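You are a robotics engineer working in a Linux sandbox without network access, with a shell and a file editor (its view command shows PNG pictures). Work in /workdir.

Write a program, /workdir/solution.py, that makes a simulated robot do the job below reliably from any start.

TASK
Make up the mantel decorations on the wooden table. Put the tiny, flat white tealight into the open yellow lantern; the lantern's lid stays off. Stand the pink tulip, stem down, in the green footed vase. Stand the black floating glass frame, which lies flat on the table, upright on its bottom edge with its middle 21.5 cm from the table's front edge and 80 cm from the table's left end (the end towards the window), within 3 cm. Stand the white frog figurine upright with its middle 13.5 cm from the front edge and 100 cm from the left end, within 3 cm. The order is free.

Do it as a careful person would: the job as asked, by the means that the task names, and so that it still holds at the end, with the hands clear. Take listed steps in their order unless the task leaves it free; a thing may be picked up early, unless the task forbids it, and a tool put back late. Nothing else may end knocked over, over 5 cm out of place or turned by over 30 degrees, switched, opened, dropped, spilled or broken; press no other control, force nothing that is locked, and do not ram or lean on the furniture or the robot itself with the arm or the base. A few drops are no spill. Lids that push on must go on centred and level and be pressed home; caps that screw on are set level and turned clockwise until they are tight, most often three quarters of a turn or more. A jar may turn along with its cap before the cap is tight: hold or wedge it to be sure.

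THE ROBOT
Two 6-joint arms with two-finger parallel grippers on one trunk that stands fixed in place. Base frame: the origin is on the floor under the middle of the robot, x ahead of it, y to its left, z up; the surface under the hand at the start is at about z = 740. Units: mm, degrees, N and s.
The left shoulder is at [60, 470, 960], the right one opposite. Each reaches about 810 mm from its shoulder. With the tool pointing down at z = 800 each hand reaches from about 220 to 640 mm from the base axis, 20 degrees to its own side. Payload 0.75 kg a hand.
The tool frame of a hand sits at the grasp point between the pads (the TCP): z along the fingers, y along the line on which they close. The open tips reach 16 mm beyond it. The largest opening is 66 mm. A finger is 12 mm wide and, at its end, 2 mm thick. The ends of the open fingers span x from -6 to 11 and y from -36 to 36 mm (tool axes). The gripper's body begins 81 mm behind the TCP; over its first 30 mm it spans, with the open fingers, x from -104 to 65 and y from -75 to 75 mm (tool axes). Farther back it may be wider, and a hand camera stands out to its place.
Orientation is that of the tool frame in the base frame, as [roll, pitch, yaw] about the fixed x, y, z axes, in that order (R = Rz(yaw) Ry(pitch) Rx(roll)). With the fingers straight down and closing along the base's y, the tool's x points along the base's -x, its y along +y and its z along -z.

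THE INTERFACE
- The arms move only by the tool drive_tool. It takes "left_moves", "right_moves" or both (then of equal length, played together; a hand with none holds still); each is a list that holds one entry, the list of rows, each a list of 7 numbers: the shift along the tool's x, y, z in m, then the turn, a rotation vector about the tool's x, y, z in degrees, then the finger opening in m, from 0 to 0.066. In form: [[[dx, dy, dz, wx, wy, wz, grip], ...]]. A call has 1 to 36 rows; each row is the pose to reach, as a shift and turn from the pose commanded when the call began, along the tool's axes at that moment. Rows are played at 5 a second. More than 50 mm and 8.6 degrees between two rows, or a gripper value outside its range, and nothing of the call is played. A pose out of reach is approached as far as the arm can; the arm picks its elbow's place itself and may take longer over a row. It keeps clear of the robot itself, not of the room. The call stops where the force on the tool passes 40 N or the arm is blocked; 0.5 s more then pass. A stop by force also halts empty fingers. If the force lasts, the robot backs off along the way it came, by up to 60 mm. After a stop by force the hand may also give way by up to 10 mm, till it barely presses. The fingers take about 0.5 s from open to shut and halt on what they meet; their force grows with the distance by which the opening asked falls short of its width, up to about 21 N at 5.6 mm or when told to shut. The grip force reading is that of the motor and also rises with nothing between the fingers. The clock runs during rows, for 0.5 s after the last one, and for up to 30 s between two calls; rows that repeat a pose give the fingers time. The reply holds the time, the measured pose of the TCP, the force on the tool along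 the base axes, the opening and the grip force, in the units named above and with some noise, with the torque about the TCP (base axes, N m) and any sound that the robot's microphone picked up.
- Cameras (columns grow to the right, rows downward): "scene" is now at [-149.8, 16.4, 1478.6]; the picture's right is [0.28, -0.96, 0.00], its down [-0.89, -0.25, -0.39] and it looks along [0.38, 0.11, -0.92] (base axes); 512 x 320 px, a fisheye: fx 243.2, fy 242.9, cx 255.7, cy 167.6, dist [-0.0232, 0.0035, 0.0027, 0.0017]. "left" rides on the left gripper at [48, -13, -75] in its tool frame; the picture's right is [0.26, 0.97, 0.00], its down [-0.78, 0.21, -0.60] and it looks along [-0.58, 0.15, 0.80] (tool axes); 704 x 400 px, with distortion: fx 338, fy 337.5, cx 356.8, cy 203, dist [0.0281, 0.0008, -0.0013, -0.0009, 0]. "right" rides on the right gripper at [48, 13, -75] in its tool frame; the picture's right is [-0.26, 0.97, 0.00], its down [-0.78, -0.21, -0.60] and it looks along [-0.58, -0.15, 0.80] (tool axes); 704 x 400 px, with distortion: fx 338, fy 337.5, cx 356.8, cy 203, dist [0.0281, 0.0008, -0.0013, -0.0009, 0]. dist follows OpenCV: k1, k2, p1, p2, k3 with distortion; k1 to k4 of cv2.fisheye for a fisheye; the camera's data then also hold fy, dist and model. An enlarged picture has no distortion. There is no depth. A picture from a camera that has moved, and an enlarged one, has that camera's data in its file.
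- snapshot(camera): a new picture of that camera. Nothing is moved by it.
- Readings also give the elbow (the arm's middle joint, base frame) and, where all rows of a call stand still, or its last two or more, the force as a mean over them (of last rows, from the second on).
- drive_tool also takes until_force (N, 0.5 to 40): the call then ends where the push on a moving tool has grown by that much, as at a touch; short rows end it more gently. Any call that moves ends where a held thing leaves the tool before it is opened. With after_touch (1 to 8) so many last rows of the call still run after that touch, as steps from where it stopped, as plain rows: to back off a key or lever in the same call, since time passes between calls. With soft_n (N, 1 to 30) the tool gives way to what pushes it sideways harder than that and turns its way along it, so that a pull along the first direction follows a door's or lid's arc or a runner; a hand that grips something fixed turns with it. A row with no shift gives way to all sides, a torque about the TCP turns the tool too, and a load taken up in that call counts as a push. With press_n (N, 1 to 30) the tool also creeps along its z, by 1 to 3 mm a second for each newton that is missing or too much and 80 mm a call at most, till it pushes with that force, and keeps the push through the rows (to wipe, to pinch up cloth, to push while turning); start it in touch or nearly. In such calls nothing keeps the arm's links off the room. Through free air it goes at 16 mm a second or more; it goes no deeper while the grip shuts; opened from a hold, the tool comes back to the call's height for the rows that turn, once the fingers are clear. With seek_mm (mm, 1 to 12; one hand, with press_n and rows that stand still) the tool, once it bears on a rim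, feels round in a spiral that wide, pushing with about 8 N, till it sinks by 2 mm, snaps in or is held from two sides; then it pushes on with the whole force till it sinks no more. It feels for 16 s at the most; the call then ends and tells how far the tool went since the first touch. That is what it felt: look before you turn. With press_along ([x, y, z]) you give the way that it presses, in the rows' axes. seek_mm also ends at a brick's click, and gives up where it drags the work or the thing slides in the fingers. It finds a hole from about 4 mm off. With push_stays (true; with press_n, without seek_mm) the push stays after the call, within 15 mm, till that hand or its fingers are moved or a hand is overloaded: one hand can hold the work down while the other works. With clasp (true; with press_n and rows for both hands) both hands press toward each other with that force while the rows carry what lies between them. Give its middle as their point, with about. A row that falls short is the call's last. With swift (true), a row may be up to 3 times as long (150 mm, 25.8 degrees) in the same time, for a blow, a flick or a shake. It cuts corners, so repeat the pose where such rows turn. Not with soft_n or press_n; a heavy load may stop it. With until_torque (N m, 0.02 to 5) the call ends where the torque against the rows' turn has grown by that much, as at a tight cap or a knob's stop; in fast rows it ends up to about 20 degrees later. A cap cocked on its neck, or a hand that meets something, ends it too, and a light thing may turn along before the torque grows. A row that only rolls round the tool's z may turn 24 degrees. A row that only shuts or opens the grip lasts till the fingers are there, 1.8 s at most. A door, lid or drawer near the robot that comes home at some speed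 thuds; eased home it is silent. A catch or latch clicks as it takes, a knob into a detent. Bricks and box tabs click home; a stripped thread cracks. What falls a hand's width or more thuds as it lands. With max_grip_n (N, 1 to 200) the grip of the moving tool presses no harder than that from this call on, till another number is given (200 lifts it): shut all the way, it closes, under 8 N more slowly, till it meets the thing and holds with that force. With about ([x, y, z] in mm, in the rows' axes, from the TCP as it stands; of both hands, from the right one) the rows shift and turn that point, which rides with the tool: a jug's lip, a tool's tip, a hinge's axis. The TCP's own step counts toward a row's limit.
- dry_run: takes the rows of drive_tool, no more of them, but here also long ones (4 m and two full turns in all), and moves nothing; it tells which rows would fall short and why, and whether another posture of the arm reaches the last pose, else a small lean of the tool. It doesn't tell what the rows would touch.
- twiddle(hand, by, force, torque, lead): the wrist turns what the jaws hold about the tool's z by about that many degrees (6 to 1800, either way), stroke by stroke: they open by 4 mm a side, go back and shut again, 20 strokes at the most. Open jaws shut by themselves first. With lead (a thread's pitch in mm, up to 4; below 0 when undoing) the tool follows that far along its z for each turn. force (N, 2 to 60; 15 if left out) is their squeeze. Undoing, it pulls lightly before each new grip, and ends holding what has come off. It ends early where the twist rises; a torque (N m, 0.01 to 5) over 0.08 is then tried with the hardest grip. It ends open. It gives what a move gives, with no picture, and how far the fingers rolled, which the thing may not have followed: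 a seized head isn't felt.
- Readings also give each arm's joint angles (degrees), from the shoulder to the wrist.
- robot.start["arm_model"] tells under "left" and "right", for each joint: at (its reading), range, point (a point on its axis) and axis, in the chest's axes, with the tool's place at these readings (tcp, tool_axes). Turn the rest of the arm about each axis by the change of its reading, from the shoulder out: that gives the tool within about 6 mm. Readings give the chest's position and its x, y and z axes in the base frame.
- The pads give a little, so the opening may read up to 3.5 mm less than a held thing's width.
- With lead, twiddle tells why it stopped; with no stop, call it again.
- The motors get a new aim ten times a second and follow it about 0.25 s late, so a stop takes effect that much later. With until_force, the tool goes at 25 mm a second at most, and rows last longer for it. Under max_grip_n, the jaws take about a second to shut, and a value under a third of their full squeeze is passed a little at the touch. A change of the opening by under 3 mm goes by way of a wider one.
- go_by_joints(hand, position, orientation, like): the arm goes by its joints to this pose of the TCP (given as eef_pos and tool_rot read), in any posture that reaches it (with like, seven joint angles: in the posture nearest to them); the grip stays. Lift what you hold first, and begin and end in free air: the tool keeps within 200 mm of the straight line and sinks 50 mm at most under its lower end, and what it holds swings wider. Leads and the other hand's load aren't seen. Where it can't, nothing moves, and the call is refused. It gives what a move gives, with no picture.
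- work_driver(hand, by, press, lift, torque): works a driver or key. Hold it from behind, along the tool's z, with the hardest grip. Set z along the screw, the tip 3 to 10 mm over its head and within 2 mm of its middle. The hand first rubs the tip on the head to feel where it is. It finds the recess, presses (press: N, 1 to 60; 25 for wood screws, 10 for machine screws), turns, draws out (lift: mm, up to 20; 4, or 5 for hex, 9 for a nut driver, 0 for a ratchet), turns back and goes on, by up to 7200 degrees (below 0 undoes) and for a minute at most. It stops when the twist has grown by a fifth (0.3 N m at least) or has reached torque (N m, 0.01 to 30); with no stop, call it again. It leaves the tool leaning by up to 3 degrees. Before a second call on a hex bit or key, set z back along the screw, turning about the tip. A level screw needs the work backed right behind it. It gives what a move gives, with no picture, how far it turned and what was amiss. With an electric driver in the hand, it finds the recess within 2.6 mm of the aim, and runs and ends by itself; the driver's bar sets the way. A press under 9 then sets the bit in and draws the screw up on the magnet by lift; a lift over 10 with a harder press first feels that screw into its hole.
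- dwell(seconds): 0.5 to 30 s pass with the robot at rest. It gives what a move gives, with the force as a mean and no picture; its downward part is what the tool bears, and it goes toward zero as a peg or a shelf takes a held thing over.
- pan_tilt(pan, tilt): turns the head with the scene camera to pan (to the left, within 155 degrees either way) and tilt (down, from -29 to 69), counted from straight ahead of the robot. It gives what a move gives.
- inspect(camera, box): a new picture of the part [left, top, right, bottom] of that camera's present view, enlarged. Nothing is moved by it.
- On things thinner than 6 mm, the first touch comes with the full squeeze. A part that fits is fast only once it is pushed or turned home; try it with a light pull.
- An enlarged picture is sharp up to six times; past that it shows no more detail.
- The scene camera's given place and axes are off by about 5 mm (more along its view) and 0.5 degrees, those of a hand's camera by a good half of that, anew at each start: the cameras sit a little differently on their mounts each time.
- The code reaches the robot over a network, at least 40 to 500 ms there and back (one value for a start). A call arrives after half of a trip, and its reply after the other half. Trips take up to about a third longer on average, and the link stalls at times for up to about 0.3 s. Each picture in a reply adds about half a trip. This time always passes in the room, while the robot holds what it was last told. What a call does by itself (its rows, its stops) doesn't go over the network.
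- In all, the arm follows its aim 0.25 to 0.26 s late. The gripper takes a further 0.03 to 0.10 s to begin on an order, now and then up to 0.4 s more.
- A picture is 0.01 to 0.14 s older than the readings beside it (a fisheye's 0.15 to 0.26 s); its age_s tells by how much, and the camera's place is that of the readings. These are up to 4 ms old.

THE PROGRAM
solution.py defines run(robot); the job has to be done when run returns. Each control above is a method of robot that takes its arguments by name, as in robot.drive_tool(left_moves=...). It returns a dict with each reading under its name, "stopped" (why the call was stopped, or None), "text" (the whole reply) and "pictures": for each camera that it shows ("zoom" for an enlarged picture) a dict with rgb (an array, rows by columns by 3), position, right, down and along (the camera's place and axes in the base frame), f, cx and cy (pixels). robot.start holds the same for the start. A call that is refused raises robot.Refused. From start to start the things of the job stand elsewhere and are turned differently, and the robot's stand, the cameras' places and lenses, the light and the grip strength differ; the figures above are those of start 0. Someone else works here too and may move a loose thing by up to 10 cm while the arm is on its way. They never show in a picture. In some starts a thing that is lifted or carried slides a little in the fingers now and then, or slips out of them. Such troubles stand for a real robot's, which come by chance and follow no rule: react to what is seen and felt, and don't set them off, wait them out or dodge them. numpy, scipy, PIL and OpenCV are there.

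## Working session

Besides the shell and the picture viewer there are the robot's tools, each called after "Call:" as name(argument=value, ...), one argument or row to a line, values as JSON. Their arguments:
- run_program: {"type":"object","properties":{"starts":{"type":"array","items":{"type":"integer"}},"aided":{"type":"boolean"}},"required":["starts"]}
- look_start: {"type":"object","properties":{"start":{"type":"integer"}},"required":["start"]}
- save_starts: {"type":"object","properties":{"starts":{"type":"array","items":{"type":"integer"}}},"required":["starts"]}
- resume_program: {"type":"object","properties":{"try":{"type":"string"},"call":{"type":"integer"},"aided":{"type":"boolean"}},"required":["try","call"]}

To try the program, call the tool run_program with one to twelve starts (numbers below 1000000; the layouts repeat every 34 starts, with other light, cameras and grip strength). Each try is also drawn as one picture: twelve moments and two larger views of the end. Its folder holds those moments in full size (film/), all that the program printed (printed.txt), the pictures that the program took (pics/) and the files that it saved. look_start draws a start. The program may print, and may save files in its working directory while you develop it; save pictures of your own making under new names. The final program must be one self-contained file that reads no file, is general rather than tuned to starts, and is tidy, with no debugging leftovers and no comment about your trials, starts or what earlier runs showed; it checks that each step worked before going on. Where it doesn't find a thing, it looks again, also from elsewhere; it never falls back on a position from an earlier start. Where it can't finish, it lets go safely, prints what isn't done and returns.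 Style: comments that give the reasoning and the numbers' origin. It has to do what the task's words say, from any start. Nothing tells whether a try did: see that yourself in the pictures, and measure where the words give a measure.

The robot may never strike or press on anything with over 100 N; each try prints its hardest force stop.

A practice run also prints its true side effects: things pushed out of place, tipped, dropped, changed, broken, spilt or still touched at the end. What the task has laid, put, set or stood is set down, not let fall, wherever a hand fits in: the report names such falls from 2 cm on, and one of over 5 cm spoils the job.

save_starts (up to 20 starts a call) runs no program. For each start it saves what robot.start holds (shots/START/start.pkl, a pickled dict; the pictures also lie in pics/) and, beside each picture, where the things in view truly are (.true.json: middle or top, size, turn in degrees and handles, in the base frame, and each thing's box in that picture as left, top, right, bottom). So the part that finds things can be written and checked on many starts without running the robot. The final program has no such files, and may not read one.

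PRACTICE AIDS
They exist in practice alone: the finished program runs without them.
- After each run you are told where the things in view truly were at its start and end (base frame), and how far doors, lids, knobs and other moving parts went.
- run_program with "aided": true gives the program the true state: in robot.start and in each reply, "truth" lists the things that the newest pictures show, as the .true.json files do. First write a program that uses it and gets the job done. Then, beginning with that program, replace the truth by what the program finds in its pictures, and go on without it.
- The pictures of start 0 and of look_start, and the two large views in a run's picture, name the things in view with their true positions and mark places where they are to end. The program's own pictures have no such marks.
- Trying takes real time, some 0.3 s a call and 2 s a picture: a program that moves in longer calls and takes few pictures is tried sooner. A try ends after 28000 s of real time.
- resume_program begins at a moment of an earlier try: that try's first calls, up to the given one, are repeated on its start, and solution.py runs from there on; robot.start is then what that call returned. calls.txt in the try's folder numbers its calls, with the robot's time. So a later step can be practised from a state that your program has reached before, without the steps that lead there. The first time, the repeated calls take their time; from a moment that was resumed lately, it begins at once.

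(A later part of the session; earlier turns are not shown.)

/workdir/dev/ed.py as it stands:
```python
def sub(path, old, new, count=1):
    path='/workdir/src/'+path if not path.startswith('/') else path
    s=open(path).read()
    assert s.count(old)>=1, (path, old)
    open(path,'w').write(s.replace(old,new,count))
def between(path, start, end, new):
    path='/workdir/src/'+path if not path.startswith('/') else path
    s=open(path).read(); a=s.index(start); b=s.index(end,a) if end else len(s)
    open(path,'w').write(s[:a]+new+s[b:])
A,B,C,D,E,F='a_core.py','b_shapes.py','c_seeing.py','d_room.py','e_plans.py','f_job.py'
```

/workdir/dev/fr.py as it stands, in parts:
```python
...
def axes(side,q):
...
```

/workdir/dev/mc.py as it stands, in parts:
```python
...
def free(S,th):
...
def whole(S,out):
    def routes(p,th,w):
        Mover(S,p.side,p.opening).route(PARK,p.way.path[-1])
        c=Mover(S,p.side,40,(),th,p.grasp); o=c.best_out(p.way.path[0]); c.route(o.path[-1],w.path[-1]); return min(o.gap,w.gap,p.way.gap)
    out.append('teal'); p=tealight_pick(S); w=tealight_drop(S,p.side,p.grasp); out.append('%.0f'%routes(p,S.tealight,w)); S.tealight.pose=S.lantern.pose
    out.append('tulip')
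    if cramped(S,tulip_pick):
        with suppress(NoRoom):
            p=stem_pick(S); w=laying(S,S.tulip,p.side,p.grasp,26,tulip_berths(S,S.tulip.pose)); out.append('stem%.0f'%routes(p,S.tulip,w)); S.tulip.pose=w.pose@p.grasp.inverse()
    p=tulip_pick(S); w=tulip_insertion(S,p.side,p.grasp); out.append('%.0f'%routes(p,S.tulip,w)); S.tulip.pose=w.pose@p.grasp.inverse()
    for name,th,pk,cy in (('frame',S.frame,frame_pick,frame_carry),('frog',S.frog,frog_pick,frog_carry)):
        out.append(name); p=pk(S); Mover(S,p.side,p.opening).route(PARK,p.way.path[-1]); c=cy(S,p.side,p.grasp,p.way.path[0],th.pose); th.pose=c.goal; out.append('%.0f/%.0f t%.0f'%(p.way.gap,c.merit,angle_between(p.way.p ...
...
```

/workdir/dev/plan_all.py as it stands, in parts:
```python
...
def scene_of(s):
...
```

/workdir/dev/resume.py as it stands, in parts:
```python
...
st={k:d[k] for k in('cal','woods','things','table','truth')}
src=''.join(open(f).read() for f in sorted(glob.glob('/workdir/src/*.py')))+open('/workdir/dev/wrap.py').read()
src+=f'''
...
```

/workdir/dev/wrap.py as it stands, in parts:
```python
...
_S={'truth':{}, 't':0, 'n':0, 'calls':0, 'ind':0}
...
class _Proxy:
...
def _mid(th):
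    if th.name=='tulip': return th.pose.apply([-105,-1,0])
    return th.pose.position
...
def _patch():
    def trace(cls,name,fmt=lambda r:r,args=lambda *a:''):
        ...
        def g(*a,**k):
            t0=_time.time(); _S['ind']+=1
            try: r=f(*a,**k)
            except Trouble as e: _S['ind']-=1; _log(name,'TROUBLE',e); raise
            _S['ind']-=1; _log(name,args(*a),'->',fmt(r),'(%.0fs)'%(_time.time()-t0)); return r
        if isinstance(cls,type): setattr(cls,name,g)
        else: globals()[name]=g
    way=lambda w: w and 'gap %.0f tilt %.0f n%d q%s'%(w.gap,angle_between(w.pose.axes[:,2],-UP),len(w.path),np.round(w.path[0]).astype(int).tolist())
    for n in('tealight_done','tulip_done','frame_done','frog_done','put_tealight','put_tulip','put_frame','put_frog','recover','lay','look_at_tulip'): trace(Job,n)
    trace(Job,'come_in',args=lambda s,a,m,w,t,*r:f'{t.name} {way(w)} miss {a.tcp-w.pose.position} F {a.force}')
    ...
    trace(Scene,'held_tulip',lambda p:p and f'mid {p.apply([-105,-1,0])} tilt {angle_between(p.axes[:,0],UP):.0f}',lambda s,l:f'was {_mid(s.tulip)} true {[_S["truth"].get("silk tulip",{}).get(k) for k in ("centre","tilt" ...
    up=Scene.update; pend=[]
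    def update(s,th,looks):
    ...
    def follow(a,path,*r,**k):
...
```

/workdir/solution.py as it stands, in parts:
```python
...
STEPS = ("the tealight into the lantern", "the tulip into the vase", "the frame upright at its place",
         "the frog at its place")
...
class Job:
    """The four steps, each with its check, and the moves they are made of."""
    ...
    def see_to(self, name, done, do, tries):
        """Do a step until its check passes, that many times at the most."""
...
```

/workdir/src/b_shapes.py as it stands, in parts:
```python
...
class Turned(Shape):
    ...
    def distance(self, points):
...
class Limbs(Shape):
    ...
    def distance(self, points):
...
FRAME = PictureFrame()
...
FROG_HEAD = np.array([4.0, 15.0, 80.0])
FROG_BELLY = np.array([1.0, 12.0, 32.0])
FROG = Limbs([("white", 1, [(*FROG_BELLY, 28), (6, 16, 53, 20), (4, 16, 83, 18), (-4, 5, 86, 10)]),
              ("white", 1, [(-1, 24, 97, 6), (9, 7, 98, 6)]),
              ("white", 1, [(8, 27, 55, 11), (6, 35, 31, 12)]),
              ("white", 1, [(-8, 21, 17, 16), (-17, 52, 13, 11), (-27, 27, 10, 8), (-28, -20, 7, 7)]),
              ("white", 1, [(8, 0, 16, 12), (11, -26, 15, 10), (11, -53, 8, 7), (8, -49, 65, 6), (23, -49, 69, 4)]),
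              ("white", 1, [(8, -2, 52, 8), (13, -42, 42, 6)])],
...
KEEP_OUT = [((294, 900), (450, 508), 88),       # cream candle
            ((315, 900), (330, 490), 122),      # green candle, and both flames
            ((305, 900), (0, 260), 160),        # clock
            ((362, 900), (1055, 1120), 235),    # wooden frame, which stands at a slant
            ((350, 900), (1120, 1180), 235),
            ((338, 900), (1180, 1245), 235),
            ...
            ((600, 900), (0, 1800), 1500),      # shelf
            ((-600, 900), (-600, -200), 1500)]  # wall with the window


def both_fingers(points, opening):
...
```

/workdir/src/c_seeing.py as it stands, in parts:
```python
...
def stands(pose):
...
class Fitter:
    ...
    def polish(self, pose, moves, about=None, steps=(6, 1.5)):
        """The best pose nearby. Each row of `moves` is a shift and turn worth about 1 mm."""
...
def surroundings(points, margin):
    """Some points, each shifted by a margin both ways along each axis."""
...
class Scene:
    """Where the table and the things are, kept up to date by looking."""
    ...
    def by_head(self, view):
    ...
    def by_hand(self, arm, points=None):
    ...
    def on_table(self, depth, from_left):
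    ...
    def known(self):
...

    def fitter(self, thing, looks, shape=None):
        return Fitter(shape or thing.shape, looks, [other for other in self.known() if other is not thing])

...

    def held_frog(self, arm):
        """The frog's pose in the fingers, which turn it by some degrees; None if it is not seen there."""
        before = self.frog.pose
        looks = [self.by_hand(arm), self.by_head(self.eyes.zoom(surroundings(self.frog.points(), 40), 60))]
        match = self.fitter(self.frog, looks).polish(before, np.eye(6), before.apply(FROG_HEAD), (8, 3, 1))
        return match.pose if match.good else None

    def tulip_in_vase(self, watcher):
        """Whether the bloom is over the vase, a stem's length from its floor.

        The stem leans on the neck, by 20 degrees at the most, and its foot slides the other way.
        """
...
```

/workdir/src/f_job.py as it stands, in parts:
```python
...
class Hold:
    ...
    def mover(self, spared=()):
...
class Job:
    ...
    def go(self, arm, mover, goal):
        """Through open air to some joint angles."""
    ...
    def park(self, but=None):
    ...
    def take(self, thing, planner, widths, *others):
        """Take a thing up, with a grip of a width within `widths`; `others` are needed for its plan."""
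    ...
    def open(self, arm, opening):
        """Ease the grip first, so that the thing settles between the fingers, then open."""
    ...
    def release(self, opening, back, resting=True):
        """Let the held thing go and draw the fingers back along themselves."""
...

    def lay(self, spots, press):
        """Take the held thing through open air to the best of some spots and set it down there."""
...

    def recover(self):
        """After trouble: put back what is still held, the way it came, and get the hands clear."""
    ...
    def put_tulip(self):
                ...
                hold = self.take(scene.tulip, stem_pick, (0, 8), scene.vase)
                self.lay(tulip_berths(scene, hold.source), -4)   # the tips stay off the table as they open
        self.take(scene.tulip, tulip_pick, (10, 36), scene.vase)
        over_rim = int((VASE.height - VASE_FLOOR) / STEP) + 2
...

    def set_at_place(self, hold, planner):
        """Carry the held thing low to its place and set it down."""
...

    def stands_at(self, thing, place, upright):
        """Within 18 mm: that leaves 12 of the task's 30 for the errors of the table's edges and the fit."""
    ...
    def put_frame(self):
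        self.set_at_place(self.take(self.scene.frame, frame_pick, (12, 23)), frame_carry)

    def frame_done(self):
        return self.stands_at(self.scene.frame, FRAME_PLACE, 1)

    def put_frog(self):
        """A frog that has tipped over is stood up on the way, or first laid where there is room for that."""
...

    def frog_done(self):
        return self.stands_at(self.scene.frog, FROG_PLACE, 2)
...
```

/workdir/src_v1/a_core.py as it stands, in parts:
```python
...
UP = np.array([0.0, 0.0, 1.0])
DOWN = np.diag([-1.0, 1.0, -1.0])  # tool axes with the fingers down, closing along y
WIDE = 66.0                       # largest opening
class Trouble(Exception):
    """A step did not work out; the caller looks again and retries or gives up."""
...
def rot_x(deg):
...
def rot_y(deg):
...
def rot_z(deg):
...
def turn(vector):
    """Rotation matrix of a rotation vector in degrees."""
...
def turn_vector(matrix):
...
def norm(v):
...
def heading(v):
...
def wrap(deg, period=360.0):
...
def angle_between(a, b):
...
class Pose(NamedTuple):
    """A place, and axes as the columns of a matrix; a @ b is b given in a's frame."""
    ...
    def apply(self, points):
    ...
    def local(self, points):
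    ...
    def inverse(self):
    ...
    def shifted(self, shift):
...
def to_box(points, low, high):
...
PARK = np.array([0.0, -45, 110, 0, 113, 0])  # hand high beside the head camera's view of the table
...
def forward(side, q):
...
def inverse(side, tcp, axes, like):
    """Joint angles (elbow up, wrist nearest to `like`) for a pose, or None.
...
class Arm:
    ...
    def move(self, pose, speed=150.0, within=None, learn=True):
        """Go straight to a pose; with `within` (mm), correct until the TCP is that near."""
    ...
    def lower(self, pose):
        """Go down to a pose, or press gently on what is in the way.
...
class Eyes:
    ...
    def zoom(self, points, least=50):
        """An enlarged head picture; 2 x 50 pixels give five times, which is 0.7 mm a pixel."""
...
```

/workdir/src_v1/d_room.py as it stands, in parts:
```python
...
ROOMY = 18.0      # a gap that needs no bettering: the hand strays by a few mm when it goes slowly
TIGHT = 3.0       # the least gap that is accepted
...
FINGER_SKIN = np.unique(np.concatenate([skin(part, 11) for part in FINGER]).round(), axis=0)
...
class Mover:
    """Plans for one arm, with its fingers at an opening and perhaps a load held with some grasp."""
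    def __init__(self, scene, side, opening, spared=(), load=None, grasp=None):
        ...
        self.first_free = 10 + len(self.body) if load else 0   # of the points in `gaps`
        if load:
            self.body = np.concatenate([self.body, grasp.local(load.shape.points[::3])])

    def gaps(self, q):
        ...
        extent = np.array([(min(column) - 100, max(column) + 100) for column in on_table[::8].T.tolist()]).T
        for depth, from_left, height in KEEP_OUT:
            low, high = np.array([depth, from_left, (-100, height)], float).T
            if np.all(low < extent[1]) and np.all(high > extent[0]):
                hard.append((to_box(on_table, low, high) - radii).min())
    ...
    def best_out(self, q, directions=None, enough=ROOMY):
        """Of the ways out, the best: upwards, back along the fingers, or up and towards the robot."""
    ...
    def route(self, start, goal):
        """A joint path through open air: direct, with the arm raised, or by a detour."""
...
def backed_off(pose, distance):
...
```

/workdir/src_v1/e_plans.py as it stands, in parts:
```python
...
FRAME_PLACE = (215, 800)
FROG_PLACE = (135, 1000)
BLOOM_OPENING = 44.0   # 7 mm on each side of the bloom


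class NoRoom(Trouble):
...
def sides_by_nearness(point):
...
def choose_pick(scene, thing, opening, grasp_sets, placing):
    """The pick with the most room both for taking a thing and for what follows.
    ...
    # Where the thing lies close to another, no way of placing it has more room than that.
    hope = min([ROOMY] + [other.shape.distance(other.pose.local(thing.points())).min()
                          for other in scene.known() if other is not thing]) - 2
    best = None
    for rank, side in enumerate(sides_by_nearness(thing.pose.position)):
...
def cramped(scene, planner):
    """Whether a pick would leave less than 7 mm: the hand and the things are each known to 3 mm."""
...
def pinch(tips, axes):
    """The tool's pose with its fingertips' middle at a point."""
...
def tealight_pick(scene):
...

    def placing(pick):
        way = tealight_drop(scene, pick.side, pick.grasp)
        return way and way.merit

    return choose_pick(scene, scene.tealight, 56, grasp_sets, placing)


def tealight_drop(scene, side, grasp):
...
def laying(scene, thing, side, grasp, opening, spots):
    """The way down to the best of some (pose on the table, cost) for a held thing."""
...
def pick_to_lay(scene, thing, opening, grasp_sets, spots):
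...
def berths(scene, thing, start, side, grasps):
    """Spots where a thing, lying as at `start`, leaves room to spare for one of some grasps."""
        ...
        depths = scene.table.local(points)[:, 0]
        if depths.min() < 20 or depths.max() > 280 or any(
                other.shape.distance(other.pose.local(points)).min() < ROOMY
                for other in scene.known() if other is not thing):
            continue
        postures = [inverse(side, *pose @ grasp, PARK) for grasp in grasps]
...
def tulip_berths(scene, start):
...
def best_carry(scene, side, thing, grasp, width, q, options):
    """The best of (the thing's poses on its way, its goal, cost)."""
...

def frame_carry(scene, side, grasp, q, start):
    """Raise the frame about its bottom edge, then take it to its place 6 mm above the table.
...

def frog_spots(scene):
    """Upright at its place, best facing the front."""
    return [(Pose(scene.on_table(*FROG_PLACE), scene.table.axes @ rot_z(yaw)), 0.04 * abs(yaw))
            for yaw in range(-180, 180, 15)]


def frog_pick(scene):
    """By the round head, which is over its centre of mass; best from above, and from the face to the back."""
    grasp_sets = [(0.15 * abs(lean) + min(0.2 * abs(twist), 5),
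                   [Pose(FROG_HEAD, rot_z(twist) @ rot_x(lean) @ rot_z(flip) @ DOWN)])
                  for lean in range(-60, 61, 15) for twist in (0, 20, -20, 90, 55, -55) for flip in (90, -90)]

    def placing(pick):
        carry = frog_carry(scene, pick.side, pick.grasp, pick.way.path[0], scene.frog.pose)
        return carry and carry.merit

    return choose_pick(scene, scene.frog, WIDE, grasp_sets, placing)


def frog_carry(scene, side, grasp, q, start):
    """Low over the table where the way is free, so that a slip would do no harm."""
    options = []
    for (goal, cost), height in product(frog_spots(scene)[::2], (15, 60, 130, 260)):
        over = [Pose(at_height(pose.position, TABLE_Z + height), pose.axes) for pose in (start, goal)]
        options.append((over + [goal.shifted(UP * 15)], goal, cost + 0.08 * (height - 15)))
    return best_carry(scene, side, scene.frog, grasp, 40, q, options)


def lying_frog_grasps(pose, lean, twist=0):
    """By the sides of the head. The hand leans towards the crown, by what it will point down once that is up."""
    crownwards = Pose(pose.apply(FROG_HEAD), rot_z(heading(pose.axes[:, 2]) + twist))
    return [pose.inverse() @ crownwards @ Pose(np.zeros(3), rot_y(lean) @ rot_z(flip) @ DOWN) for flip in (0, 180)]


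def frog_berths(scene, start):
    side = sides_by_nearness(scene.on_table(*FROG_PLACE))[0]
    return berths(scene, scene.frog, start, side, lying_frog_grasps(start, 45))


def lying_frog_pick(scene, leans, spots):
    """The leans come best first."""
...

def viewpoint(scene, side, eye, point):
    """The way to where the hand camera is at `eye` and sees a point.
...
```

```bash
cd /workdir && python - <<'E'
exec(open('dev/ed.py').read())
between(C,'    def held_frog(self','    def tulip_in_vase(self','''    def held_frog(self, arm):
        """The frog's pose in the fingers, where it can swing about its head; None if it is not seen there."""
        head = self.frog.pose.apply(FROG_HEAD)
        looks = [self.by_hand(arm), self.by_head(self.eyes.zoom(surroundings([head], 120)))]
        fitter = self.fitter(self.frog, looks)
        swung = [self.frog.pose.turned(turn(arm.pose.axes[:, 1] * angle), head) for angle in range(-105, 106, 15)]
        match = fitter.polish(max(swung, key=fitter.score), np.eye(6), head, (8, 3, 1))
        return match.pose if match.good else None

''')
between(E,'def frog_spots(scene)','def viewpoint','''def frog_spots(scene):
    """At its place, best facing the front. It leans forwards by 4 degrees: from there it settles safely."""
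    place = scene.on_table(*FROG_PLACE) + 2 * UP
    return [(Pose(place, scene.table.axes @ rot_z(yaw) @ rot_y(-4)), 0.04 * abs(yaw)) for yaw in range(-180, 180, 15)]


def low_carry(spots):
    """A planner that keeps the frog low over the table where the way is free, so that a slip does no harm."""
    def plan(scene, side, grasp, q, start):
        options = [([start.shifted(UP * height), goal.shifted(UP * height), goal.shifted(UP * 15)], goal,
                    cost + 0.08 * (height - 15)) for (goal, cost), height in product(spots, (15, 60, 130, 260))]
        return best_carry(scene, side, scene.frog, grasp, 40, q, options)

    return plan


def frog_pick(scene):
    """By the round head, which is over its centre of mass; best from above, and from the face to the back."""
    grasp_sets = [(0.15 * abs(lean) + min(0.2 * abs(twist), 5),
                   [Pose(FROG_HEAD, rot_z(twist) @ rot_x(lean) @ rot_z(flip) @ DOWN)])
                  for lean in range(-60, 61, 15) for twist in (0, 20, -20, 90, 55, -55) for flip in (90, -90)]
    return pick_to_carry(scene, scene.frog, WIDE, grasp_sets, low_carry(frog_spots(scene)[::2]))


def lying_frog_grasps(pose, lean, twist=0):
    """By the sides of the head. The hand leans towards the crown, by what it will point down once that is up."""
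    crownwards = Pose(pose.apply(FROG_HEAD), rot_z(heading(pose.axes[:, 2]) + twist))
    return [pose.inverse() @ crownwards @ Pose(np.zeros(3), rot_y(lean) @ rot_z(flip) @ DOWN) for flip in (0, 180)]


def frog_raising_pick(scene):
    grasp_sets = [(rank + 0.25 * abs(twist), [grasp]) for rank, lean in enumerate((45, 30, 60, 15, 0))
                  for twist in (0, 15, -15) for grasp in lying_frog_grasps(scene.frog.pose, lean, twist)]
    return pick_to_lay(scene, scene.frog, WIDE, grasp_sets, frog_spots(scene))


def frog_berths(scene, start):
    """Where there is room to stand it up. A turn costs, as the hand has to make it close to the table."""
    spots = berths(scene, scene.frog, start, sides_by_nearness(start.position)[0], lying_frog_grasps(start, 15))
    return [(pose, cost + 0.03 * norm(turn_vector(pose.axes @ start.axes.T))) for pose, cost in spots][:30]


def frog_leg_pick(scene):
    """By the folded leg, which is on top when the frog lies on its back, to pull it out of a tight spot."""
    pose = scene.frog.pose
    level = rot_z(heading(pose.axes[:, 2]) + 90)
    fingers = np.concatenate(both_fingers(FINGER_SKIN, LEG_OPENING))
    grasp_sets = []
    for spot, lean, roll, flip in product(FROG_LEG, range(-45, 46, 15), (0, 15, -15, 30, -30), (0, 180)):
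        grasp = pose.inverse() @ backed_off(pinch(pose.apply(spot), level @ rot_x(roll) @ rot_y(lean) @ rot_z(flip) @ DOWN), -9)
        if FROG.distance(grasp.apply(fingers)).min() > 1.5:
            grasp_sets.append((0.1 * abs(lean) + 0.2 * abs(roll), [grasp]))
    return pick_to_carry(scene, scene.frog, LEG_OPENING, grasp_sets, low_carry(frog_berths(scene, pose)))


''')
sub(E,'''BLOOM_OPENING = 44.0   # 7 mm on each side of the bloom
''','''BLOOM_OPENING = 44.0   # 7 mm on each side of the bloom
LEG_OPENING = 36.0     # and of the frog's knee
''')
sub(E,'''
    def placing(pick):
        carry = frame_carry(scene, pick.side, pick.grasp, pick.way.path[0], scene.frame.pose)
        return carry and carry.merit

    return choose_pick(scene, scene.frame, 40, grasp_sets, placing)
''','''    return pick_to_carry(scene, scene.frame, 40, grasp_sets, frame_carry)
''')
sub(E,'''def frame_carry(scene''','''def pick_to_carry(scene, thing, opening, grasp_sets, planner):
    def placing(pick):
        carry = planner(scene, pick.side, pick.grasp, pick.way.path[0], thing.pose)
        return carry and carry.merit

    return choose_pick(scene, thing, opening, grasp_sets, placing)


def frame_carry(scene''')
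sub(B,'''FROG_BELLY = np''','''FROG_LEG = [(-19, 47, 12), (-28, -16, 7)]   # the knee and the ankle of the folded leg
FROG_BELLY = np''')

between(F,'    def lay(self, spots, press)','    def recover(self)','''    def hover(self, spots):
        """Take the held thing through open air to just above the best of some spots; return that spot."""
        hold, arm = self.hold, self.hold.arm
        way = laying(self.scene, hold.thing, arm.side, hold.grasp, hold.opening, spots)
        if way is None:
            raise Trouble(f"there is no room to set the {hold.thing.name} down")
        self.go(arm, hold.mover(), way.path[-1])
        hold.follow()
        arm.follow(way.path[:0:-1], 70)
        arm.move(Pose(*forward(arm.side, way.path[1])), 40, within=1.5)
        return way.pose @ hold.grasp.inverse()

    def carry(self, planner):
        """Take the held thing low over the table to just above its goal; return that goal."""
        hold, arm = self.hold, self.hold.arm
        carry = planner(self.scene, arm.side, hold.grasp, arm.q, hold.source)
        if carry is None:
            raise Trouble(f"the way for the {hold.thing.name} is blocked")
        arm.follow(carry.path, 60)
        return carry.goal

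    def set_down(self, goal, opening, press=3):
        """Aim `press` mm too low, so that the thing touches before it is let go."""
        hold = self.hold
        hold.follow()
        hold.arm.lower((goal @ hold.grasp).shifted(-press * UP))
        self.release(opening, 50)

''')
sub(F,'''                self.lay(tulip_berths(scene, hold.source), -4)   # the tips stay off the table as they open
''','''                # The tips stay off the table as they open.
                self.set_down(self.hover(tulip_berths(scene, hold.source)), hold.opening, press=-4)
                self.park()
''')
between(F,'    def set_at_place(self','    def stands_at(self','')
sub(F,'''        self.set_at_place(self.take(self.scene.frame, frame_pick, (12, 23)), frame_carry)
''','''        self.take(self.scene.frame, frame_pick, (12, 23))
        self.set_down(self.carry(frame_carry), WIDE)
''')
between(F,'    def put_frog(self)','    def frog_done(self)','''    def look_at_frog(self):
        """Measure the held frog; return by how many degrees it has turned in the fingers."""
        hold, frog = self.hold, self.scene.frog
        hold.follow()
        seen = self.scene.held_frog(hold.arm)
        if seen is None:
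            raise Trouble("the frog is not seen in the fingers")
        turned = norm(turn_vector(seen.axes @ frog.pose.axes.T))
        frog.pose, hold.grasp = seen, seen.inverse() @ hold.arm.pose
        return turned

    def put_frog(self):
        """A frog that has tipped over is stood up on the way, after a pull to where there is room for that."""
        scene, frog = self.scene, self.scene.frog
        if not stands(frog.pose) and cramped(scene, frog_raising_pick):
            with suppress(NoRoom):
                hold = self.take(frog, frog_leg_pick, (9, 30))
                self.set_down(self.carry(low_carry(frog_berths(scene, hold.source))), hold.opening)
                self.park()
        if stands(frog.pose):
            self.take(frog, frog_pick, (28, 50))
            goal = self.carry(low_carry(frog_spots(scene)[::2]))
        else:
            self.take(frog, frog_raising_pick, (28, 50))
            goal = self.hover(frog_spots(scene))
        if self.look_at_frog() > 12:   # more is not made good so close to the table
            goal = self.hover(frog_spots(scene))
            self.look_at_frog()
        self.hold.arm.move(goal.shifted(10 * UP) @ self.hold.grasp, 40)
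        self.set_down(goal, WIDE)

''')
s=open('dev/wrap.py').read().replace("'lay','look_at_tulip'","'set_down','look_at_tulip','look_at_frog'")
s=s.replace("    up=Scene.update;","""    trace(Scene,'held_frog',lambda p:p and 'back %.1f side %.1f c %s'%(-np.degrees(p.axes[2,0]),np.degrees(p.axes[2,1]),p.apply([0,0,49.5])),lambda s,l:f'true {[_S["truth"].get("frog figurine",{}).get(k) for k in ("centre","tilt")]}')
    up=Scene.update;""").replace("    if th.name=='tulip': return","    if th.name=='frog': return th.pose.apply([0,0,49.5])\n    if th.name=='tulip': return")
open('dev/wrap.py','w').write(s)
s=open('dev/mc.py').read().replace("('frog',S.frog,frog_pick,frog_carry)","('frog',S.frog,frog_pick,low_carry(frog_spots(S)[::2]))")
open('dev/mc.py','w').write(s)
E
cat > dev/mcfrog.py <<'E'
__name__='x'; import sys; argv=sys.argv[1:]; sys.argv=sys.argv[:1]; exec(open('/workdir/dev/mc.py').read())
def fcase(seed):
    rng=np.random.default_rng(seed); s=int(rng.integers(34)); S=scene_of(s); f=S.frog; p0=f.pose
    S.frame.pose=Pose(S.on_table(*FRAME_PLACE))@FRAME.STANDING; S.tealight.pose=S.lantern.pose; S.tulip.pose=None
    lying=seed%3>0
    for _ in range(500):
        p=p0.turned(rot_z(rng.uniform(-20,20))).shifted(rot_z(rng.uniform(0,360))@[rng.uniform(50,100),0,0])
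        if lying:
            t,r=[(87.5,4.5),(98.5,-8),(96,-31)][rng.integers(3)]
            p=p@Pose(np.array([rng.uniform(50,75),12,29.]),rot_z(rng.normal(0,25))@rot_y(t)@rot_z(r))@Pose(-FROG_BELLY)
        f.pose=p
        if free(S,f): break
    l=S.table.local(p.apply(FROG_HEAD))*[1,-1,1]
    return S,[f'{seed} L{s} x0 {S.table.position[0]:.0f} head {l[:2].round()} y{p.position[1]:.0f}', 'lying %.0f'%heading(p.axes[:,2]) if lying else 'up']
def fwhole(S,out):
    f=S.frog; tl=lambda p:'g%.0f t%.0f'%(p.way.gap,angle_between(p.way.pose.axes[:,2],-UP))
    if not stands(f.pose) and cramped(S,frog_raising_pick):
        try:
            p=frog_leg_pick(S); Mover(S,p.side,p.opening).route(PARK,p.way.path[-1]); c=low_carry(frog_berths(S,f.pose))(S,p.side,p.grasp,p.way.path[0],f.pose); f.pose=c.goal; out.append(f'LEG {tl(p)} y{p.grasp.position[1]:.0f} m{c.merit:.0f}')
        except NoRoom: out.append('noleg')
    if stands(f.pose):
        p=frog_pick(S); Mover(S,p.side,p.opening).route(PARK,p.way.path[-1]); out.append(f'{tl(p)} m{p.merit:.0f}')
    else:
        p=frog_raising_pick(S); Mover(S,p.side,p.opening).route(PARK,p.way.path[-1]); w=laying(S,f,p.side,p.grasp,WIDE,frog_spots(S))
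        c=Mover(S,p.side,42,(),f,p.grasp); o=c.best_out(p.way.path[0]); c.route(o.path[-1],w.path[-1]); out.append(f'raise {tl(p)} {w.gap:.0f}')
if argv:
  for seed in (range(int(argv[0]),int(argv[1])) if argv[0]!='-' else map(int,argv[1:])):
    S,out=fcase(seed); t=time.time()
    try: fwhole(S,out)
    except Trouble as e: out.append('TROUBLE '+str(e)[:30])
    print(*out,'(%.0fs)'%(time.time()-t),flush=True)
E
export OMP_NUM_THREADS=1; (timeout 500 python dev/mcfrog.py 0 75 > /tmp/m1.txt 2>&1 & timeout 500 python dev/mcfrog.py 75 150 > /tmp/m2.txt 2>&1; wait); cat /tmp/m1.txt /tmp/m2.txt | wc -l;  cat /tmp/m1.txt /tmp/m2.txt | grep -v "up g1[0-9]\|[0-9] raise g1[0-9] t[0-9]* 1[0-9]"
```

```text
150
65 L5 x0 205 head [ 284. 1093.] y-255 lying -38 raise g8 t0 18 (1s)
```

```bash
cd /workdir && cat /tmp/m1.txt /tmp/m2.txt | grep  "LEG\|noleg\|TROUB"; cat /tmp/m1.txt /tmp/m2.txt | sort -k7 -n | tail -22; cat /tmp/m1.txt /tmp/m2.txt | grep -o "([0-9]*s)" | sort | uniq -c
```

```text
2 L28 x0 255 head [ 320. 1020.] y-256 lying 16 LEG g18 t0 y-15 m15 raise g18 t15 18 (9s)
4 L24 x0 205 head [ 326. 1039.] y-239 lying 27 LEG g18 t0 y48 m10 raise g18 t30 18 (10s)
14 L5 x0 205 head [ 296. 1184.] y-428 lying 26 LEG g18 t0 y-20 m12 raise g18 t45 18 (9s)
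20 L30 x0 205 head [ 279. 1204.] y-450 lying -14 LEG g18 t0 y48 m14 raise g18 t30 18 (9s)
23 L1 x0 205 head [ 283. 1227.] y-377 lying -47 LEG g18 t0 y-20 m16 raise g18 t15 18 (9s)
35 L3 x0 205 head [ 298. 1104.] y-369 lying 3 LEG g18 t0 y43 m14 raise g18 t45 18 (9s)
37 L5 x0 205 head [ 313. 1120.] y-364 lying 23 LEG g18 t0 y46 m3 raise g18 t30 18 (19s)
38 L8 x0 305 head [ 275. 1187.] y-467 lying 12 LEG g18 t0 y-17 m15 raise g18 t30 18 (8s)
41 L22 x0 255 head [ 315. 1009.] y-266 lying 38 LEG g18 t0 y43 m6 raise g18 t30 18 (14s)
47 L3 x0 205 head [ 302. 1145.] y-392 lying -10 LEG g18 t0 y-20 m14 raise g18 t15 18 (7s)
55 L32 x0 205 head [ 299. 1139.] y-421 lying 16 LEG g18 t0 y-20 m14 raise g18 t45 18 (8s)
62 L15 x0 305 head [ 304. 1197.] y-444 lying -13 LEG g18 t0 y48 m5 raise g18 t30 18 (21s)
64 L17 x0 255 head [ 286. 1131.] y-431 lying 32 LEG g18 t0 y-20 m15 raise g18 t45 18 (7s)
79 L3 x0 205 head [ 308. 1135.] y-378 lying -16 LEG g18 t0 y46 m13 raise g18 t30 18 (9s)
82 L24 x0 205 head [ 305. 1049.] y-203 lying -5 LEG g18 t0 y-20 m15 raise g18 t15 18 (6s)
92 L15 x0 305 head [ 273. 1179.] y-458 lying 11 LEG g18 t0 y46 m15 raise g18 t30 18 (9s)
95 L15 x0 305 head [ 289. 1174.] y-458 lying 18 LEG g18 t0 y43 m15 raise g18 t30 18 (8s)
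125 L15 x0 305 head [ 267. 1202.] y-444 lying -14 LEG g18 t0 y43 m15 raise g18 t15 18 (8s)
136 L33 x0 255 head [ 283. 1177.] y-363 lying -21 LEG g18 t0 y-15 m14 raise g18 t30 18 (9s)
139 L15 x0 305 head [ 321. 1117.] y-392 lying 11 LEG g18 t0 y43 m-0 raise g18 t30 18 (28s)
145 L17 x0 255 head [ 274. 1255.] y-489 lying -22 LEG g18 t0 y46 m1 raise g18 t15 18 (21s)
148 L3 x0 205 head [ 317. 1091.] y-325 lying -22 LEG g18 t0 y-17 m14 raise g18 t30 18 (9s)
65 L5 x0 205 head [ 284. 1093.] y-255 lying -38 raise g8 t0 18 (1s)
64 L17 x0 255 head [ 286. 1131.] y-431 lying 32 LEG g18 t0 y-20 m15 raise g18 t45 18 (7s)
42 L3 x0 205 head [ 289. 1107.] y-373 up g18 t15 m25 (1s)
95 L15 x0 305 head [ 289. 1174.] y-458 lying 18 LEG g18 t0 y43 m15 raise g18 t30 18 (8s)
14 L5 x0 205 head [ 296. 1184.] y-428 lying 26 LEG g18 t0 y-20 m12 raise g18 t45 18 (9s)
35 L3 x0 205 head [ 298. 1104.] y-369 lying 3 LEG g18 t0 y43 m14 raise g18 t45 18 (9s)
55 L32 x0 205 head [ 299. 1139.] y-421 lying 16 LEG g18 t0 y-20 m14 raise g18 t45 18 (8s)
47 L3 x0 205 head [ 302. 1145.] y-392 lying -10 LEG g18 t0 y-20 m14 raise g18 t15 18 (7s)
62 L15 x0 305 head [ 304. 1197.] y-444 lying -13 LEG g18 t0 y48 m5 raise g18 t30 18 (21s)
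82 L24 x0 205 head [ 305. 1049.] y-203 lying -5 LEG g18 t0 y-20 m15 raise g18 t15 18 (6s)
79 L3 x0 205 head [ 308. 1135.] y-378 lying -16 LEG g18 t0 y46 m13 raise g18 t30 18 (9s)
30 L3 x0 205 head [ 309. 1117.] y-381 up g16 t30 m12 (3s)
37 L5 x0 205 head [ 313. 1120.] y-364 lying 23 LEG g18 t0 y46 m3 raise g18 t30 18 (19s)
41 L22 x0 255 head [ 315. 1009.] y-266 lying 38 LEG g18 t0 y43 m6 raise g18 t30 18 (14s)
0 L28 x0 255 head [ 316. 1066.] y-280 up g18 t30 m22 (1s)
60 L5 x0 205 head [ 316. 1076.] y-288 up g18 t30 m22 (1s)
148 L3 x0 205 head [ 317. 1091.] y-325 lying -22 LEG g18 t0 y-17 m14 raise g18 t30 18 (9s)
2 L28 x0 255 head [ 320. 1020.] y-256 lying 16 LEG g18 t0 y-15 m15 raise g18 t15 18 (9s)
139 L15 x0 305 head [ 321. 1117.] y-392 lying 11 LEG g18 t0 y43 m-0 raise g18 t30 18 (28s)
4 L24 x0 205 head [ 326. 1039.] y-239 lying 27 LEG g18 t0 y48 m10 raise g18 t30 18 (10s)
1 L16 x0 255 head [289. 959.] y-260 lying 29 raise g18 t0 18 (2s)
100 L26 x0 305 head [204. 996.] y-396 lying 31 raise g18 t15 18 (1s)
     46 (0s)
      1 (10s)
      1 (14s)
      1 (19s)
     57 (1s)
      2 (21s)
      1 (28s)
     21 (2s)
      4 (3s)
      1 (6s)
      2 (7s)
      4 (8s)
      9 (9s)
```

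```bash
cd /workdir && python - <<'E'
exec(open('dev/ed.py').read())
sub(D,'''        if load:
            self.body = np.concatenate([self.body, grasp.local(load.shape.points[::3])])
''','''        if load:   # where it touches something already, the points next to those keep it from going on
            points = load.shape.points[::3]
            clear = scene.room(load.pose.apply(points), load) > TIGHT + 2
            self.body = np.concatenate([self.body, grasp.local(points[clear])])
''')
sub(D,'''        for depth, from_left, height in KEEP_OUT:
            low, high = np.array([depth, from_left, (-100, height)], float).T
            if''','''        for low, high in KEEP_OUT_CORNERS:
            if''')
sub(B,'''# wall with the window
''','''# wall with the window
KEEP_OUT_CORNERS = [np.array([depth, from_left, (-100, height)], float).T for depth, from_left, height in KEEP_OUT]
''')
sub(C,'''    def fitter(self, thing''','''    def room(self, points, but):
        """How far each point is from all that stands on the table, but for one thing."""
        on_table = self.table.local(points) * [1, -1, 1]
        return np.min([thing.shape.distance(thing.pose.local(points)) for thing in self.known() if thing is not but]
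                      + [to_box(on_table, *corners) for corners in KEEP_OUT_CORNERS], axis=0)

    def fitter(self, thing''')
sub(E,'''    hope = min([ROOMY] + [other.shape.distance(other.pose.local(thing.points())).min()
                          for other in scene.known() if other is not thing]) - 2
''','''    hope = np.clip(scene.room(thing.points(), thing).min(), TIGHT, ROOMY) - 2
''')
sub(E,'''        if depths.min() < 20 or depths.max() > 280 or any(
                other.shape.distance(other.pose.local(points)).min() < ROOMY
                for other in scene.known() if other is not thing):
''','''        if depths.min() < 20 or depths.max() > 280 or scene.room(points, thing).min() < ROOMY:
''')
s=open('dev/mcfrog.py').read().replace("        if free(S,f): break\n","""        if os.environ.get('TOUCH'):
            for _ in range(300):
                if S.room(f.points(),f).min()<=0: break
                f.pose=f.pose.shifted([1,0,0])
            p=f.pose=f.pose.shifted([2,0,0])
            if norm((p.position-p0.position)[:2])<(135 if lying else 100): break
        elif free(S,f): break
""").replace("range(500)","range(500 if not os.environ.get('TOUCH') else 12)").replace("    l=S.table.local(p.apply","    if norm((p.position-p0.position)[:2])>135: return fcase(seed+3000)\n    l=S.table.local(p.apply")
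open('dev/mcfrog.py','w').write(s)
E
export OMP_NUM_THREADS=1 TOUCH=1; (timeout 550 python dev/mcfrog.py 0 24 > /tmp/m1.txt 2>&1 & timeout 550 python dev/mcfrog.py 24 48 > /tmp/m2.txt 2>&1; wait); cat /tmp/m1.txt /tmp/m2.txt
```

```text
0 L28 x0 255 head [ 340. 1066.] y-280 up g13 t45 m3 (1s)
1 L16 x0 255 head [ 329. 1150.] y-407 lying -6 LEG g18 t15 y48 m1 raise g18 t30 18 (10s)
2 L28 x0 255 head [ 393. 1121.] y-363 lying 21 LEG g10 t41 y51 m-1 raise g18 t30 18 (17s)
3003 L32 x0 205 head [ 241. 1264.] y-530 up g18 t0 m20 (0s)
4 L24 x0 205 head [ 350. 1163.] y-324 lying 0 LEG g15 t15 y44 m-1 raise g18 t45 18 (26s)
5 L22 x0 255 head [ 339. 1099.] y-330 lying 15 LEG g18 t0 y43 m0 raise g18 t30 18 (10s)
6 L15 x0 305 head [ 237. 1288.] y-553 up g18 t0 m20 (0s)
7 L32 x0 205 head [ 296. 1279.] y-531 lying -9 LEG g18 t0 y46 m1 raise g18 t30 18 (10s)
8 L24 x0 205 head [ 330. 1120.] y-279 lying -4 LEG g17 t0 y46 m2 raise g18 t30 18 (9s)
9 L14 x0 255 head [ 249. 1214.] y-479 up g11 t0 m14 (1s)
3010 L33 x0 255 head [ 277. 1289.] y-470 lying -22 LEG g18 t0 y43 m3 raise g18 t15 18 (10s)
11 L4 x0 305 head [ 248. 1285.] y-482 lying -13 raise g10 t15 18 (1s)
9012 L3 x0 205 head [ 317. 1144.] y-409 up g9 t30 m-4 (1s)
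13 L30 x0 205 head [ 251. 1273.] y-565 lying 24 LEG g18 t0 y43 m2 raise g18 t45 18 (10s)
14 L5 x0 205 head [ 314. 1184.] y-428 lying 26 LEG g18 t0 y43 m0 raise g18 t45 18 (10s)
6015 L1 x0 205 head [ 253. 1250.] y-465 up g10 t0 m13 (0s)
16 L18 x0 205 head [ 266. 1260.] y-471 lying -3 LEG g18 t0 y48 m2 raise g18 t45 18 (10s)
3017 L7 x0 305 head [ 303. 1125.] y-437 lying 41 LEG g18 t0 y46 m1 raise g18 t30 18 (9s)
3018 L19 x0 205 head [ 285. 1213.] y-478 up g18 t30 m10 (1s)
19 L20 x0 205 head [ 246. 1292.] y-458 lying -33 LEG g18 t0 y43 m4 raise g18 t15 18 (10s)
20 L30 x0 205 head [ 316. 1204.] y-450 lying -14 LEG g18 t0 y-15 m0 raise g18 t45 18 (10s)
3021 L19 x0 205 head [ 285. 1208.] y-471 up g18 t30 m8 (1s)
3022 L30 x0 205 head [ 308. 1247.] y-471 lying -27 LEG g18 t0 y-20 m1 raise g18 t15 18 (10s)
23 L1 x0 205 head [ 316. 1227.] y-377 lying -47 LEG g17 t15 y-19 m1 raise g18 t30 18 (11s)
3024 L4 x0 305 head [ 247. 1281.] y-496 up g18 t0 m23 (0s)
25 L17 x0 255 head [ 314. 1200.] y-486 lying 16 LEG g18 t0 y48 m1 raise g18 t30 18 (8s)
3026 L7 x0 305 head [ 248. 1286.] y-532 lying -11 raise g12 t0 18 (1s)
3027 L12 x0 255 head [ 300. 1130.] y-295 up g14 t30 m9 (0s)
28 L22 x0 255 head [ 304. 1125.] y-382 lying 39 LEG g18 t0 y43 m2 raise g18 t30 18 (8s)
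3029 L12 x0 255 head [ 343. 1079.] y-241 lying -2 LEG g18 t15 y46 m1 raise g18 t15 18 (9s)
30 L3 x0 205 head [ 320. 1117.] y-381 up g16 t45 m4 (1s)
31 L18 x0 205 head [ 261. 1263.] y-478 lying 1 LEG g18 t0 y46 m1 raise g18 t45 18 (9s)
3032 L19 x0 205 head [ 375. 1085.] y-368 lying 15 LEG g16 t30 y50 m-0 raise g18 t45 18 (10s)
6033 L3 x0 205 head [ 315. 1195.] y-460 up g11 t45 m-2 (1s)
34 L2 x0 305 head [ 254. 1231.] y-480 lying 27 LEG g18 t0 y46 m14 raise g18 t15 18 (7s)
35 L3 x0 205 head [ 429. 1202.] y-464 lying -2 noleg TROUBLE no hand has room to take the f (4s)
30036 L28 x0 255 head [ 302. 1135.] y-351 up g18 t30 m10 (1s)
37 L5 x0 205 head [ 394. 1051.] y-287 lying 20 LEG g18 t21 y45 m0 raise g18 t30 18 (11s)
38 L8 x0 305 head [ 316. 1187.] y-467 lying 12 LEG g18 t0 y46 m1 raise g18 t30 18 (11s)
3039 L17 x0 255 head [ 236. 1229.] y-494 up g18 t0 m21 (0s)
40 L19 x0 205 head [ 371. 1186.] y-422 lying -18 LEG g11 t30 y-19 m-1 raise g18 t30 18 (10s)
41 L22 x0 255 head [ 314. 1131.] y-382 lying 30 LEG g18 t0 y46 m1 raise g18 t30 18 (9s)
42 L3 x0 205 head [ 298. 1226.] y-491 up g18 t45 m7 (1s)
43 L17 x0 255 head [ 320. 1186.] y-458 lying 6 LEG g18 t15 y48 m0 raise g18 t45 18 (9s)
44 L22 x0 255 head [ 339. 1064.] y-286 lying 5 LEG g18 t0 y48 m1 raise g18 t15 18 (9s)
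12045 L19 x0 205 head [ 253. 1222.] y-487 up g18 t0 m15 (1s)
46 L17 x0 255 head [ 260. 1235.] y-523 lying 18 LEG g18 t0 y46 m1 raise g18 t30 18 (8s)
47 L3 x0 205 head [ 328. 1145.] y-392 lying -10 LEG g18 t15 y-19 m-0 raise g18 t15 18 (10s)
```

```bash
cd /workdir && cat > /tmp/frogonly.py <<'E'
def work(s):
    s.see_to(STEPS[3],s.frog_done,s.put_frog,5); s.park()
Job.work=work
E
python dev/resume.py 022_start116 198 /tmp/frogonly.py && cp solution.py /tmp/s116.py
```

```text
(no output)
```

Call:
resume_program(
  try="022_start116",
  call=198,
  aided=true,
)

```text
start 116: the program ran to its end; ended at 1019 s after 263 calls; force stops 0; side effects: white frog tipped; picture: runs/027_start116/film.png
truly, at the start (base frame, mm): tealight middle [286.0, 186.0, 748.0], turned 56.0 degrees; ceramic lantern middle [451.0, 139.0, 848.0], turned 69.0 degrees; silk tulip middle [416.0, 259.0, 751.0], turned -90.0 degrees; footed vase middle [305.0, 417.0, 828.0], turned 95.0 degrees; floating frame middle [404.0, -180.0, 755.0], turned 90.0 degrees; framing table top [575.0, -150.0, 740.0], turned -90.0 degrees; frog figurine middle [413.0, -470.0, 790.0], turned -90.0 degrees; glazed poppy photo middle [403.0, -180.0, 756.0], turned 90.0 degrees; floating frame pane middle [403.0, -180.0, 754.0], turned 90.0 degrees
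truly, at the end (base frame, mm): tealight middle [451.0, 138.0, 753.0], turned 71.0 degrees; ceramic lantern middle [451.0, 139.0, 848.0], turned 69.0 degrees; silk tulip middle [300.0, 432.0, 892.0], turned -153.0 degrees; footed vase middle [305.0, 417.0, 828.0], turned 95.0 degrees; floating frame middle [470.0, -51.0, 854.0], turned 88.0 degrees; frog figurine middle [461.0, -492.0, 772.0], turned -27.0 degrees
truly, parts that move: green candle key slides from 0 (shut) to 2 (open) mm: -0 at the start, -0 to -0 on the way, -0 at the end; left framing table drawer slides from 0 (shut) to 685 (open) mm: 0 at the start, 0 to 0 on the way, 0 at the end; right framing table drawer slides from 0 (shut) to 685 (open) mm: 0 at the start, 0 to 0 on the way, 0 at the end
Putting the frog at its place: the frog is not seen in the fingers.
Putting the frog at its place: the frog is not seen in the fingers.
Putting the frog at its place: the frog is not seen in the fingers.
Putting the frog at its place: the frog is not seen in the fingers.
Putting the frog at its place: the frog is not seen in the fingers.
Not done: putting the tealight into the lantern; the tulip into the vase; the frame upright at its place; the frog at its place.
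```

```bash
cd /workdir && cut -c1-200 runs/027_start116/log.txt; python dev/resume.py 022_start114 215 /tmp/frogonly.py
```

```text
  446 #3  table [246.  751.3] 0.70 true [255. 750.]
  446 #4  frog_done  -> False (3s)
  477 #19    come_in frog gap 17 tilt 0 n10 q[5, 32, 96, 0, 52, -104] miss [-1.6  1.1  0.3] F [ 6.1 -0.6  6.2] -> True (22s)
  478 #20   take  -> right w 21.5 grasp [-24.9  49.3  11. ] (38s)
  487 #21      held frog in tool [ 46.5 -31.   24.3] tilt 90 w 21.3 z 810
  492 #24       follow miss right [ 0.  -1.8  0.   0.   0.6 -0.1] F [-10.7   0.9  25.4] q [   2.   17.  124.    1.   39. -139.]
  494 #25       follow miss right [ 0.  -2.4 -0.   0.   1.  -0. ] F [-15.5  -1.2  33. ] q [   2.   17.  124.    1.   38. -139.]
  502 #30    release  -> None (9s)
  502 #30   set_down  -> None (18s)
  509 #32       upd frog seen err [5.6 5.9] moved 34 yaw 124
  533 #44    come_in frog gap 18 tilt 30 n15 q[14, 45, 84, -17, 77, -27] miss [ 1.  -1.1 -1.4] F [5.4 1.5 4.5] -> True (21s)
  534 #45       truth frog figurine [454.0, -466.0, 772.0] -> [450.0, -467.0, 772.0] yaw -45.0 tilt 91
  534 #45   take  -> right w 36.6 grasp [ 5.2 13.1 79.7] (32s)
  539 #46      held frog in tool [ 39.7 -11.1  16.7] tilt 86 w 36.0 z 983
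  550 #48      held frog in tool [ 34.6 -16.6  10.2] tilt 9 w 35.9 z 869
  555 #53    held_frog true [[384.0, -249.0, 801.0], 10] -> None (7s)
  555 #53   look_at_frog TROUBLE the frog is not seen in the fingers
  555 #53  put_frog TROUBLE the frog is not seen in the fingers
  579 #57      held frog in tool [ 39.7 -11.6  15.4] tilt 87 w 36.0 z 768
  583 #59       truth frog figurine [455.0, -468.0, 775.0] -> [457.0, -467.0, 772.0] yaw -38.0 tilt 90
  588 #62   release  -> None (10s)
  596 #74      upd frog seen err [5.6 5.2] moved 31 yaw 127
  596 #74  recover  -> None (78s)
  596 #75  frog_done  -> False (5s)
  634 #90    come_in frog gap 18 tilt 30 n14 q[14, 45, 84, -18, 76, -29] miss [-0.2 -1.2  1.4] F [4.6 1.5 4.7] -> True (22s)
  635 #91       truth frog figurine [457.0, -467.0, 772.0] -> [451.0, -470.0, 772.0] yaw -42.0 tilt 90
  635 #91   take  -> right w 37.8 grasp [ 1.3 13.9 79.1] (33s)
  640 #92      held frog in tool [ 37.4 -10.3  22.1] tilt 85 w 37.6 z 974
  652 #94      held frog in tool [ 30.8 -15.9  14.5] tilt 8 w 37.6 z 866
  654 #97    held_frog true [[386.0, -248.0, 803.0], 8] -> None (6s)
  654 #97   look_at_frog TROUBLE the frog is not seen in the fingers
  654 #97  put_frog TROUBLE the frog is not seen in the fingers
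  678 #101      held frog in tool [ 38.4 -13.9  21.5] tilt 85 w 36.2 z 774
  681 #103       truth frog figurine [458.0, -472.0, 775.0] -> [460.0, -471.0, 772.0] yaw -33.0 tilt 90
  686 #106   release  -> None (8s)
  694 #118      upd frog seen err [5.5 5.1] moved 28 yaw 129
  694 #118  recover  -> None (68s)
  694 #119  frog_done  -> False (5s)
  729 #133    come_in frog gap 18 tilt 45 n7 q[18, 53, 76, -27, 89, -30] miss [ 1.2 -1.7 -2.8] F [5.3 2.1 3.7] -> True (17s)
  731 #134       truth frog figurine [460.0, -471.0, 772.0] -> [455.0, -476.0, 773.0] yaw -35.0 tilt 88
  731 #134   take  -> right w 37.4 grasp [ 5.6 13.  80.9] (27s)
  735 #135      held frog in tool [36.5 -9.5 27. ] tilt 87 w 37.3 z 985
  748 #137      held frog in tool [ 33.5 -16.7  17.5] tilt 7 w 36.2 z 870
  753 #142    held_frog true [[382.0, -247.0, 803.0], 7] -> None (6s)
  753 #142   look_at_frog TROUBLE the frog is not seen in the fingers
  753 #142  put_frog TROUBLE the frog is not seen in the fingers
  779 #146      held frog in tool [ 37.7 -12.5  29.7] tilt 81 w 35.8 z 769
  782 #148       truth frog figurine [457.0, -482.0, 776.0] -> [459.0, -480.0, 772.0] yaw -33.0 tilt 90
  787 #151   release  -> None (11s)
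  796 #163      upd frog seen err [5.4 5.6] moved 28 yaw 130
  796 #163  recover  -> None (82s)
  796 #164  frog_done  -> False (6s)
  815 #169    come_in frog gap 18 tilt 45 n16 q[17, 52, 77, -27, 88, -30] miss [  4.5   7.2 234.8] F [-19.4  -7.2  -3.5] -> False (5s)
  820 #174    come_in frog gap 18 tilt 45 n16 q[17, 52, 77, -27, 88, -30] miss [  5.6   8.1 234.6] F [-20.6  -7.3  -3.5] -> False (5s)
  844 #189    come_in frog gap 18 tilt 45 n15 q[17, 52, 77, -27, 88, -30] miss [-1.2 -1.4 -1.6] F [13.5  5.5 -2.8] -> True (28s)
  846 #190       truth frog figurine [459.0, -480.0, 772.0] -> [447.0, -487.0, 772.0] yaw -38.0 tilt 91
  846 #190   take  -> right w 38.3 grasp [ 4.5 15.3 78.1] (61s)
  850 #191      held frog in tool [37.  -8.  32.2] tilt 89 w 38.1 z 989
  863 #193      held frog in tool [ 28.3 -15.5  25.2] tilt 12 w 37.3 z 865
  868 #198    held_frog true [[389.0, -247.0, 798.0], 13] -> None (7s)
  868 #198   look_at_frog TROUBLE the frog is not seen in the fingers
  868 #198  put_frog TROUBLE the frog is not seen in the fingers
  894 #202      held frog in tool [ 33.3 -11.7  30.1] tilt 85 w 36.7 z 771
  897 #204       truth frog figurine [457.0, -488.0, 775.0] -> [461.0, -488.0, 772.0] yaw -27.0 tilt 90
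  902 #207   release  -> None (11s)
  909 #219      upd frog seen err [6.3 5.2] moved 27 yaw 139
  909 #219  recover  -> None (100s)
  909 #220  frog_done  -> False (7s)
  942 #232    come_in frog gap 18 tilt 45 n14 q[17, 50, 81, -31, 84, -33] miss [ 0.1 -1.6 -1.7] F [13.6  5.  -2.1] -> True (24s)
  944 #233       truth frog figurine [461.0, -488.0, 772.0] -> [453.0, -494.0, 772.0] yaw -32.0 tilt 91
  944 #233   take  -> right w 38.1 grasp [ 4.  14.  78.8] (36s)
  948 #234      held frog in tool [32.5 -8.6 31.6] tilt 83 w 37.3 z 972
  961 #236      held frog in tool [ 28.  -15.7  22.9] tilt 11 w 37.3 z 867
  966 #241    held_frog true [[387.0, -248.0, 800.0], 11] -> None (6s)
  966 #241   look_at_frog TROUBLE the frog is not seen in the fingers
  966 #241  put_frog TROUBLE the frog is not seen in the fingers
  991 #245      held frog in tool [34.6 -9.1 28.6] tilt 88 w 37.1 z 769
  994 #247       truth frog figurine [457.0, -493.0, 774.0] -> [461.0, -492.0, 772.0] yaw -27.0 tilt 90
  999 #250   release  -> None (10s)
 1007 #262      upd frog seen err [6.  4.6] moved 29 yaw 137
 1007 #262  recover  -> None (86s)
 1007 #263  frog_done  -> False (5s)
 1007 #263  real 937
```

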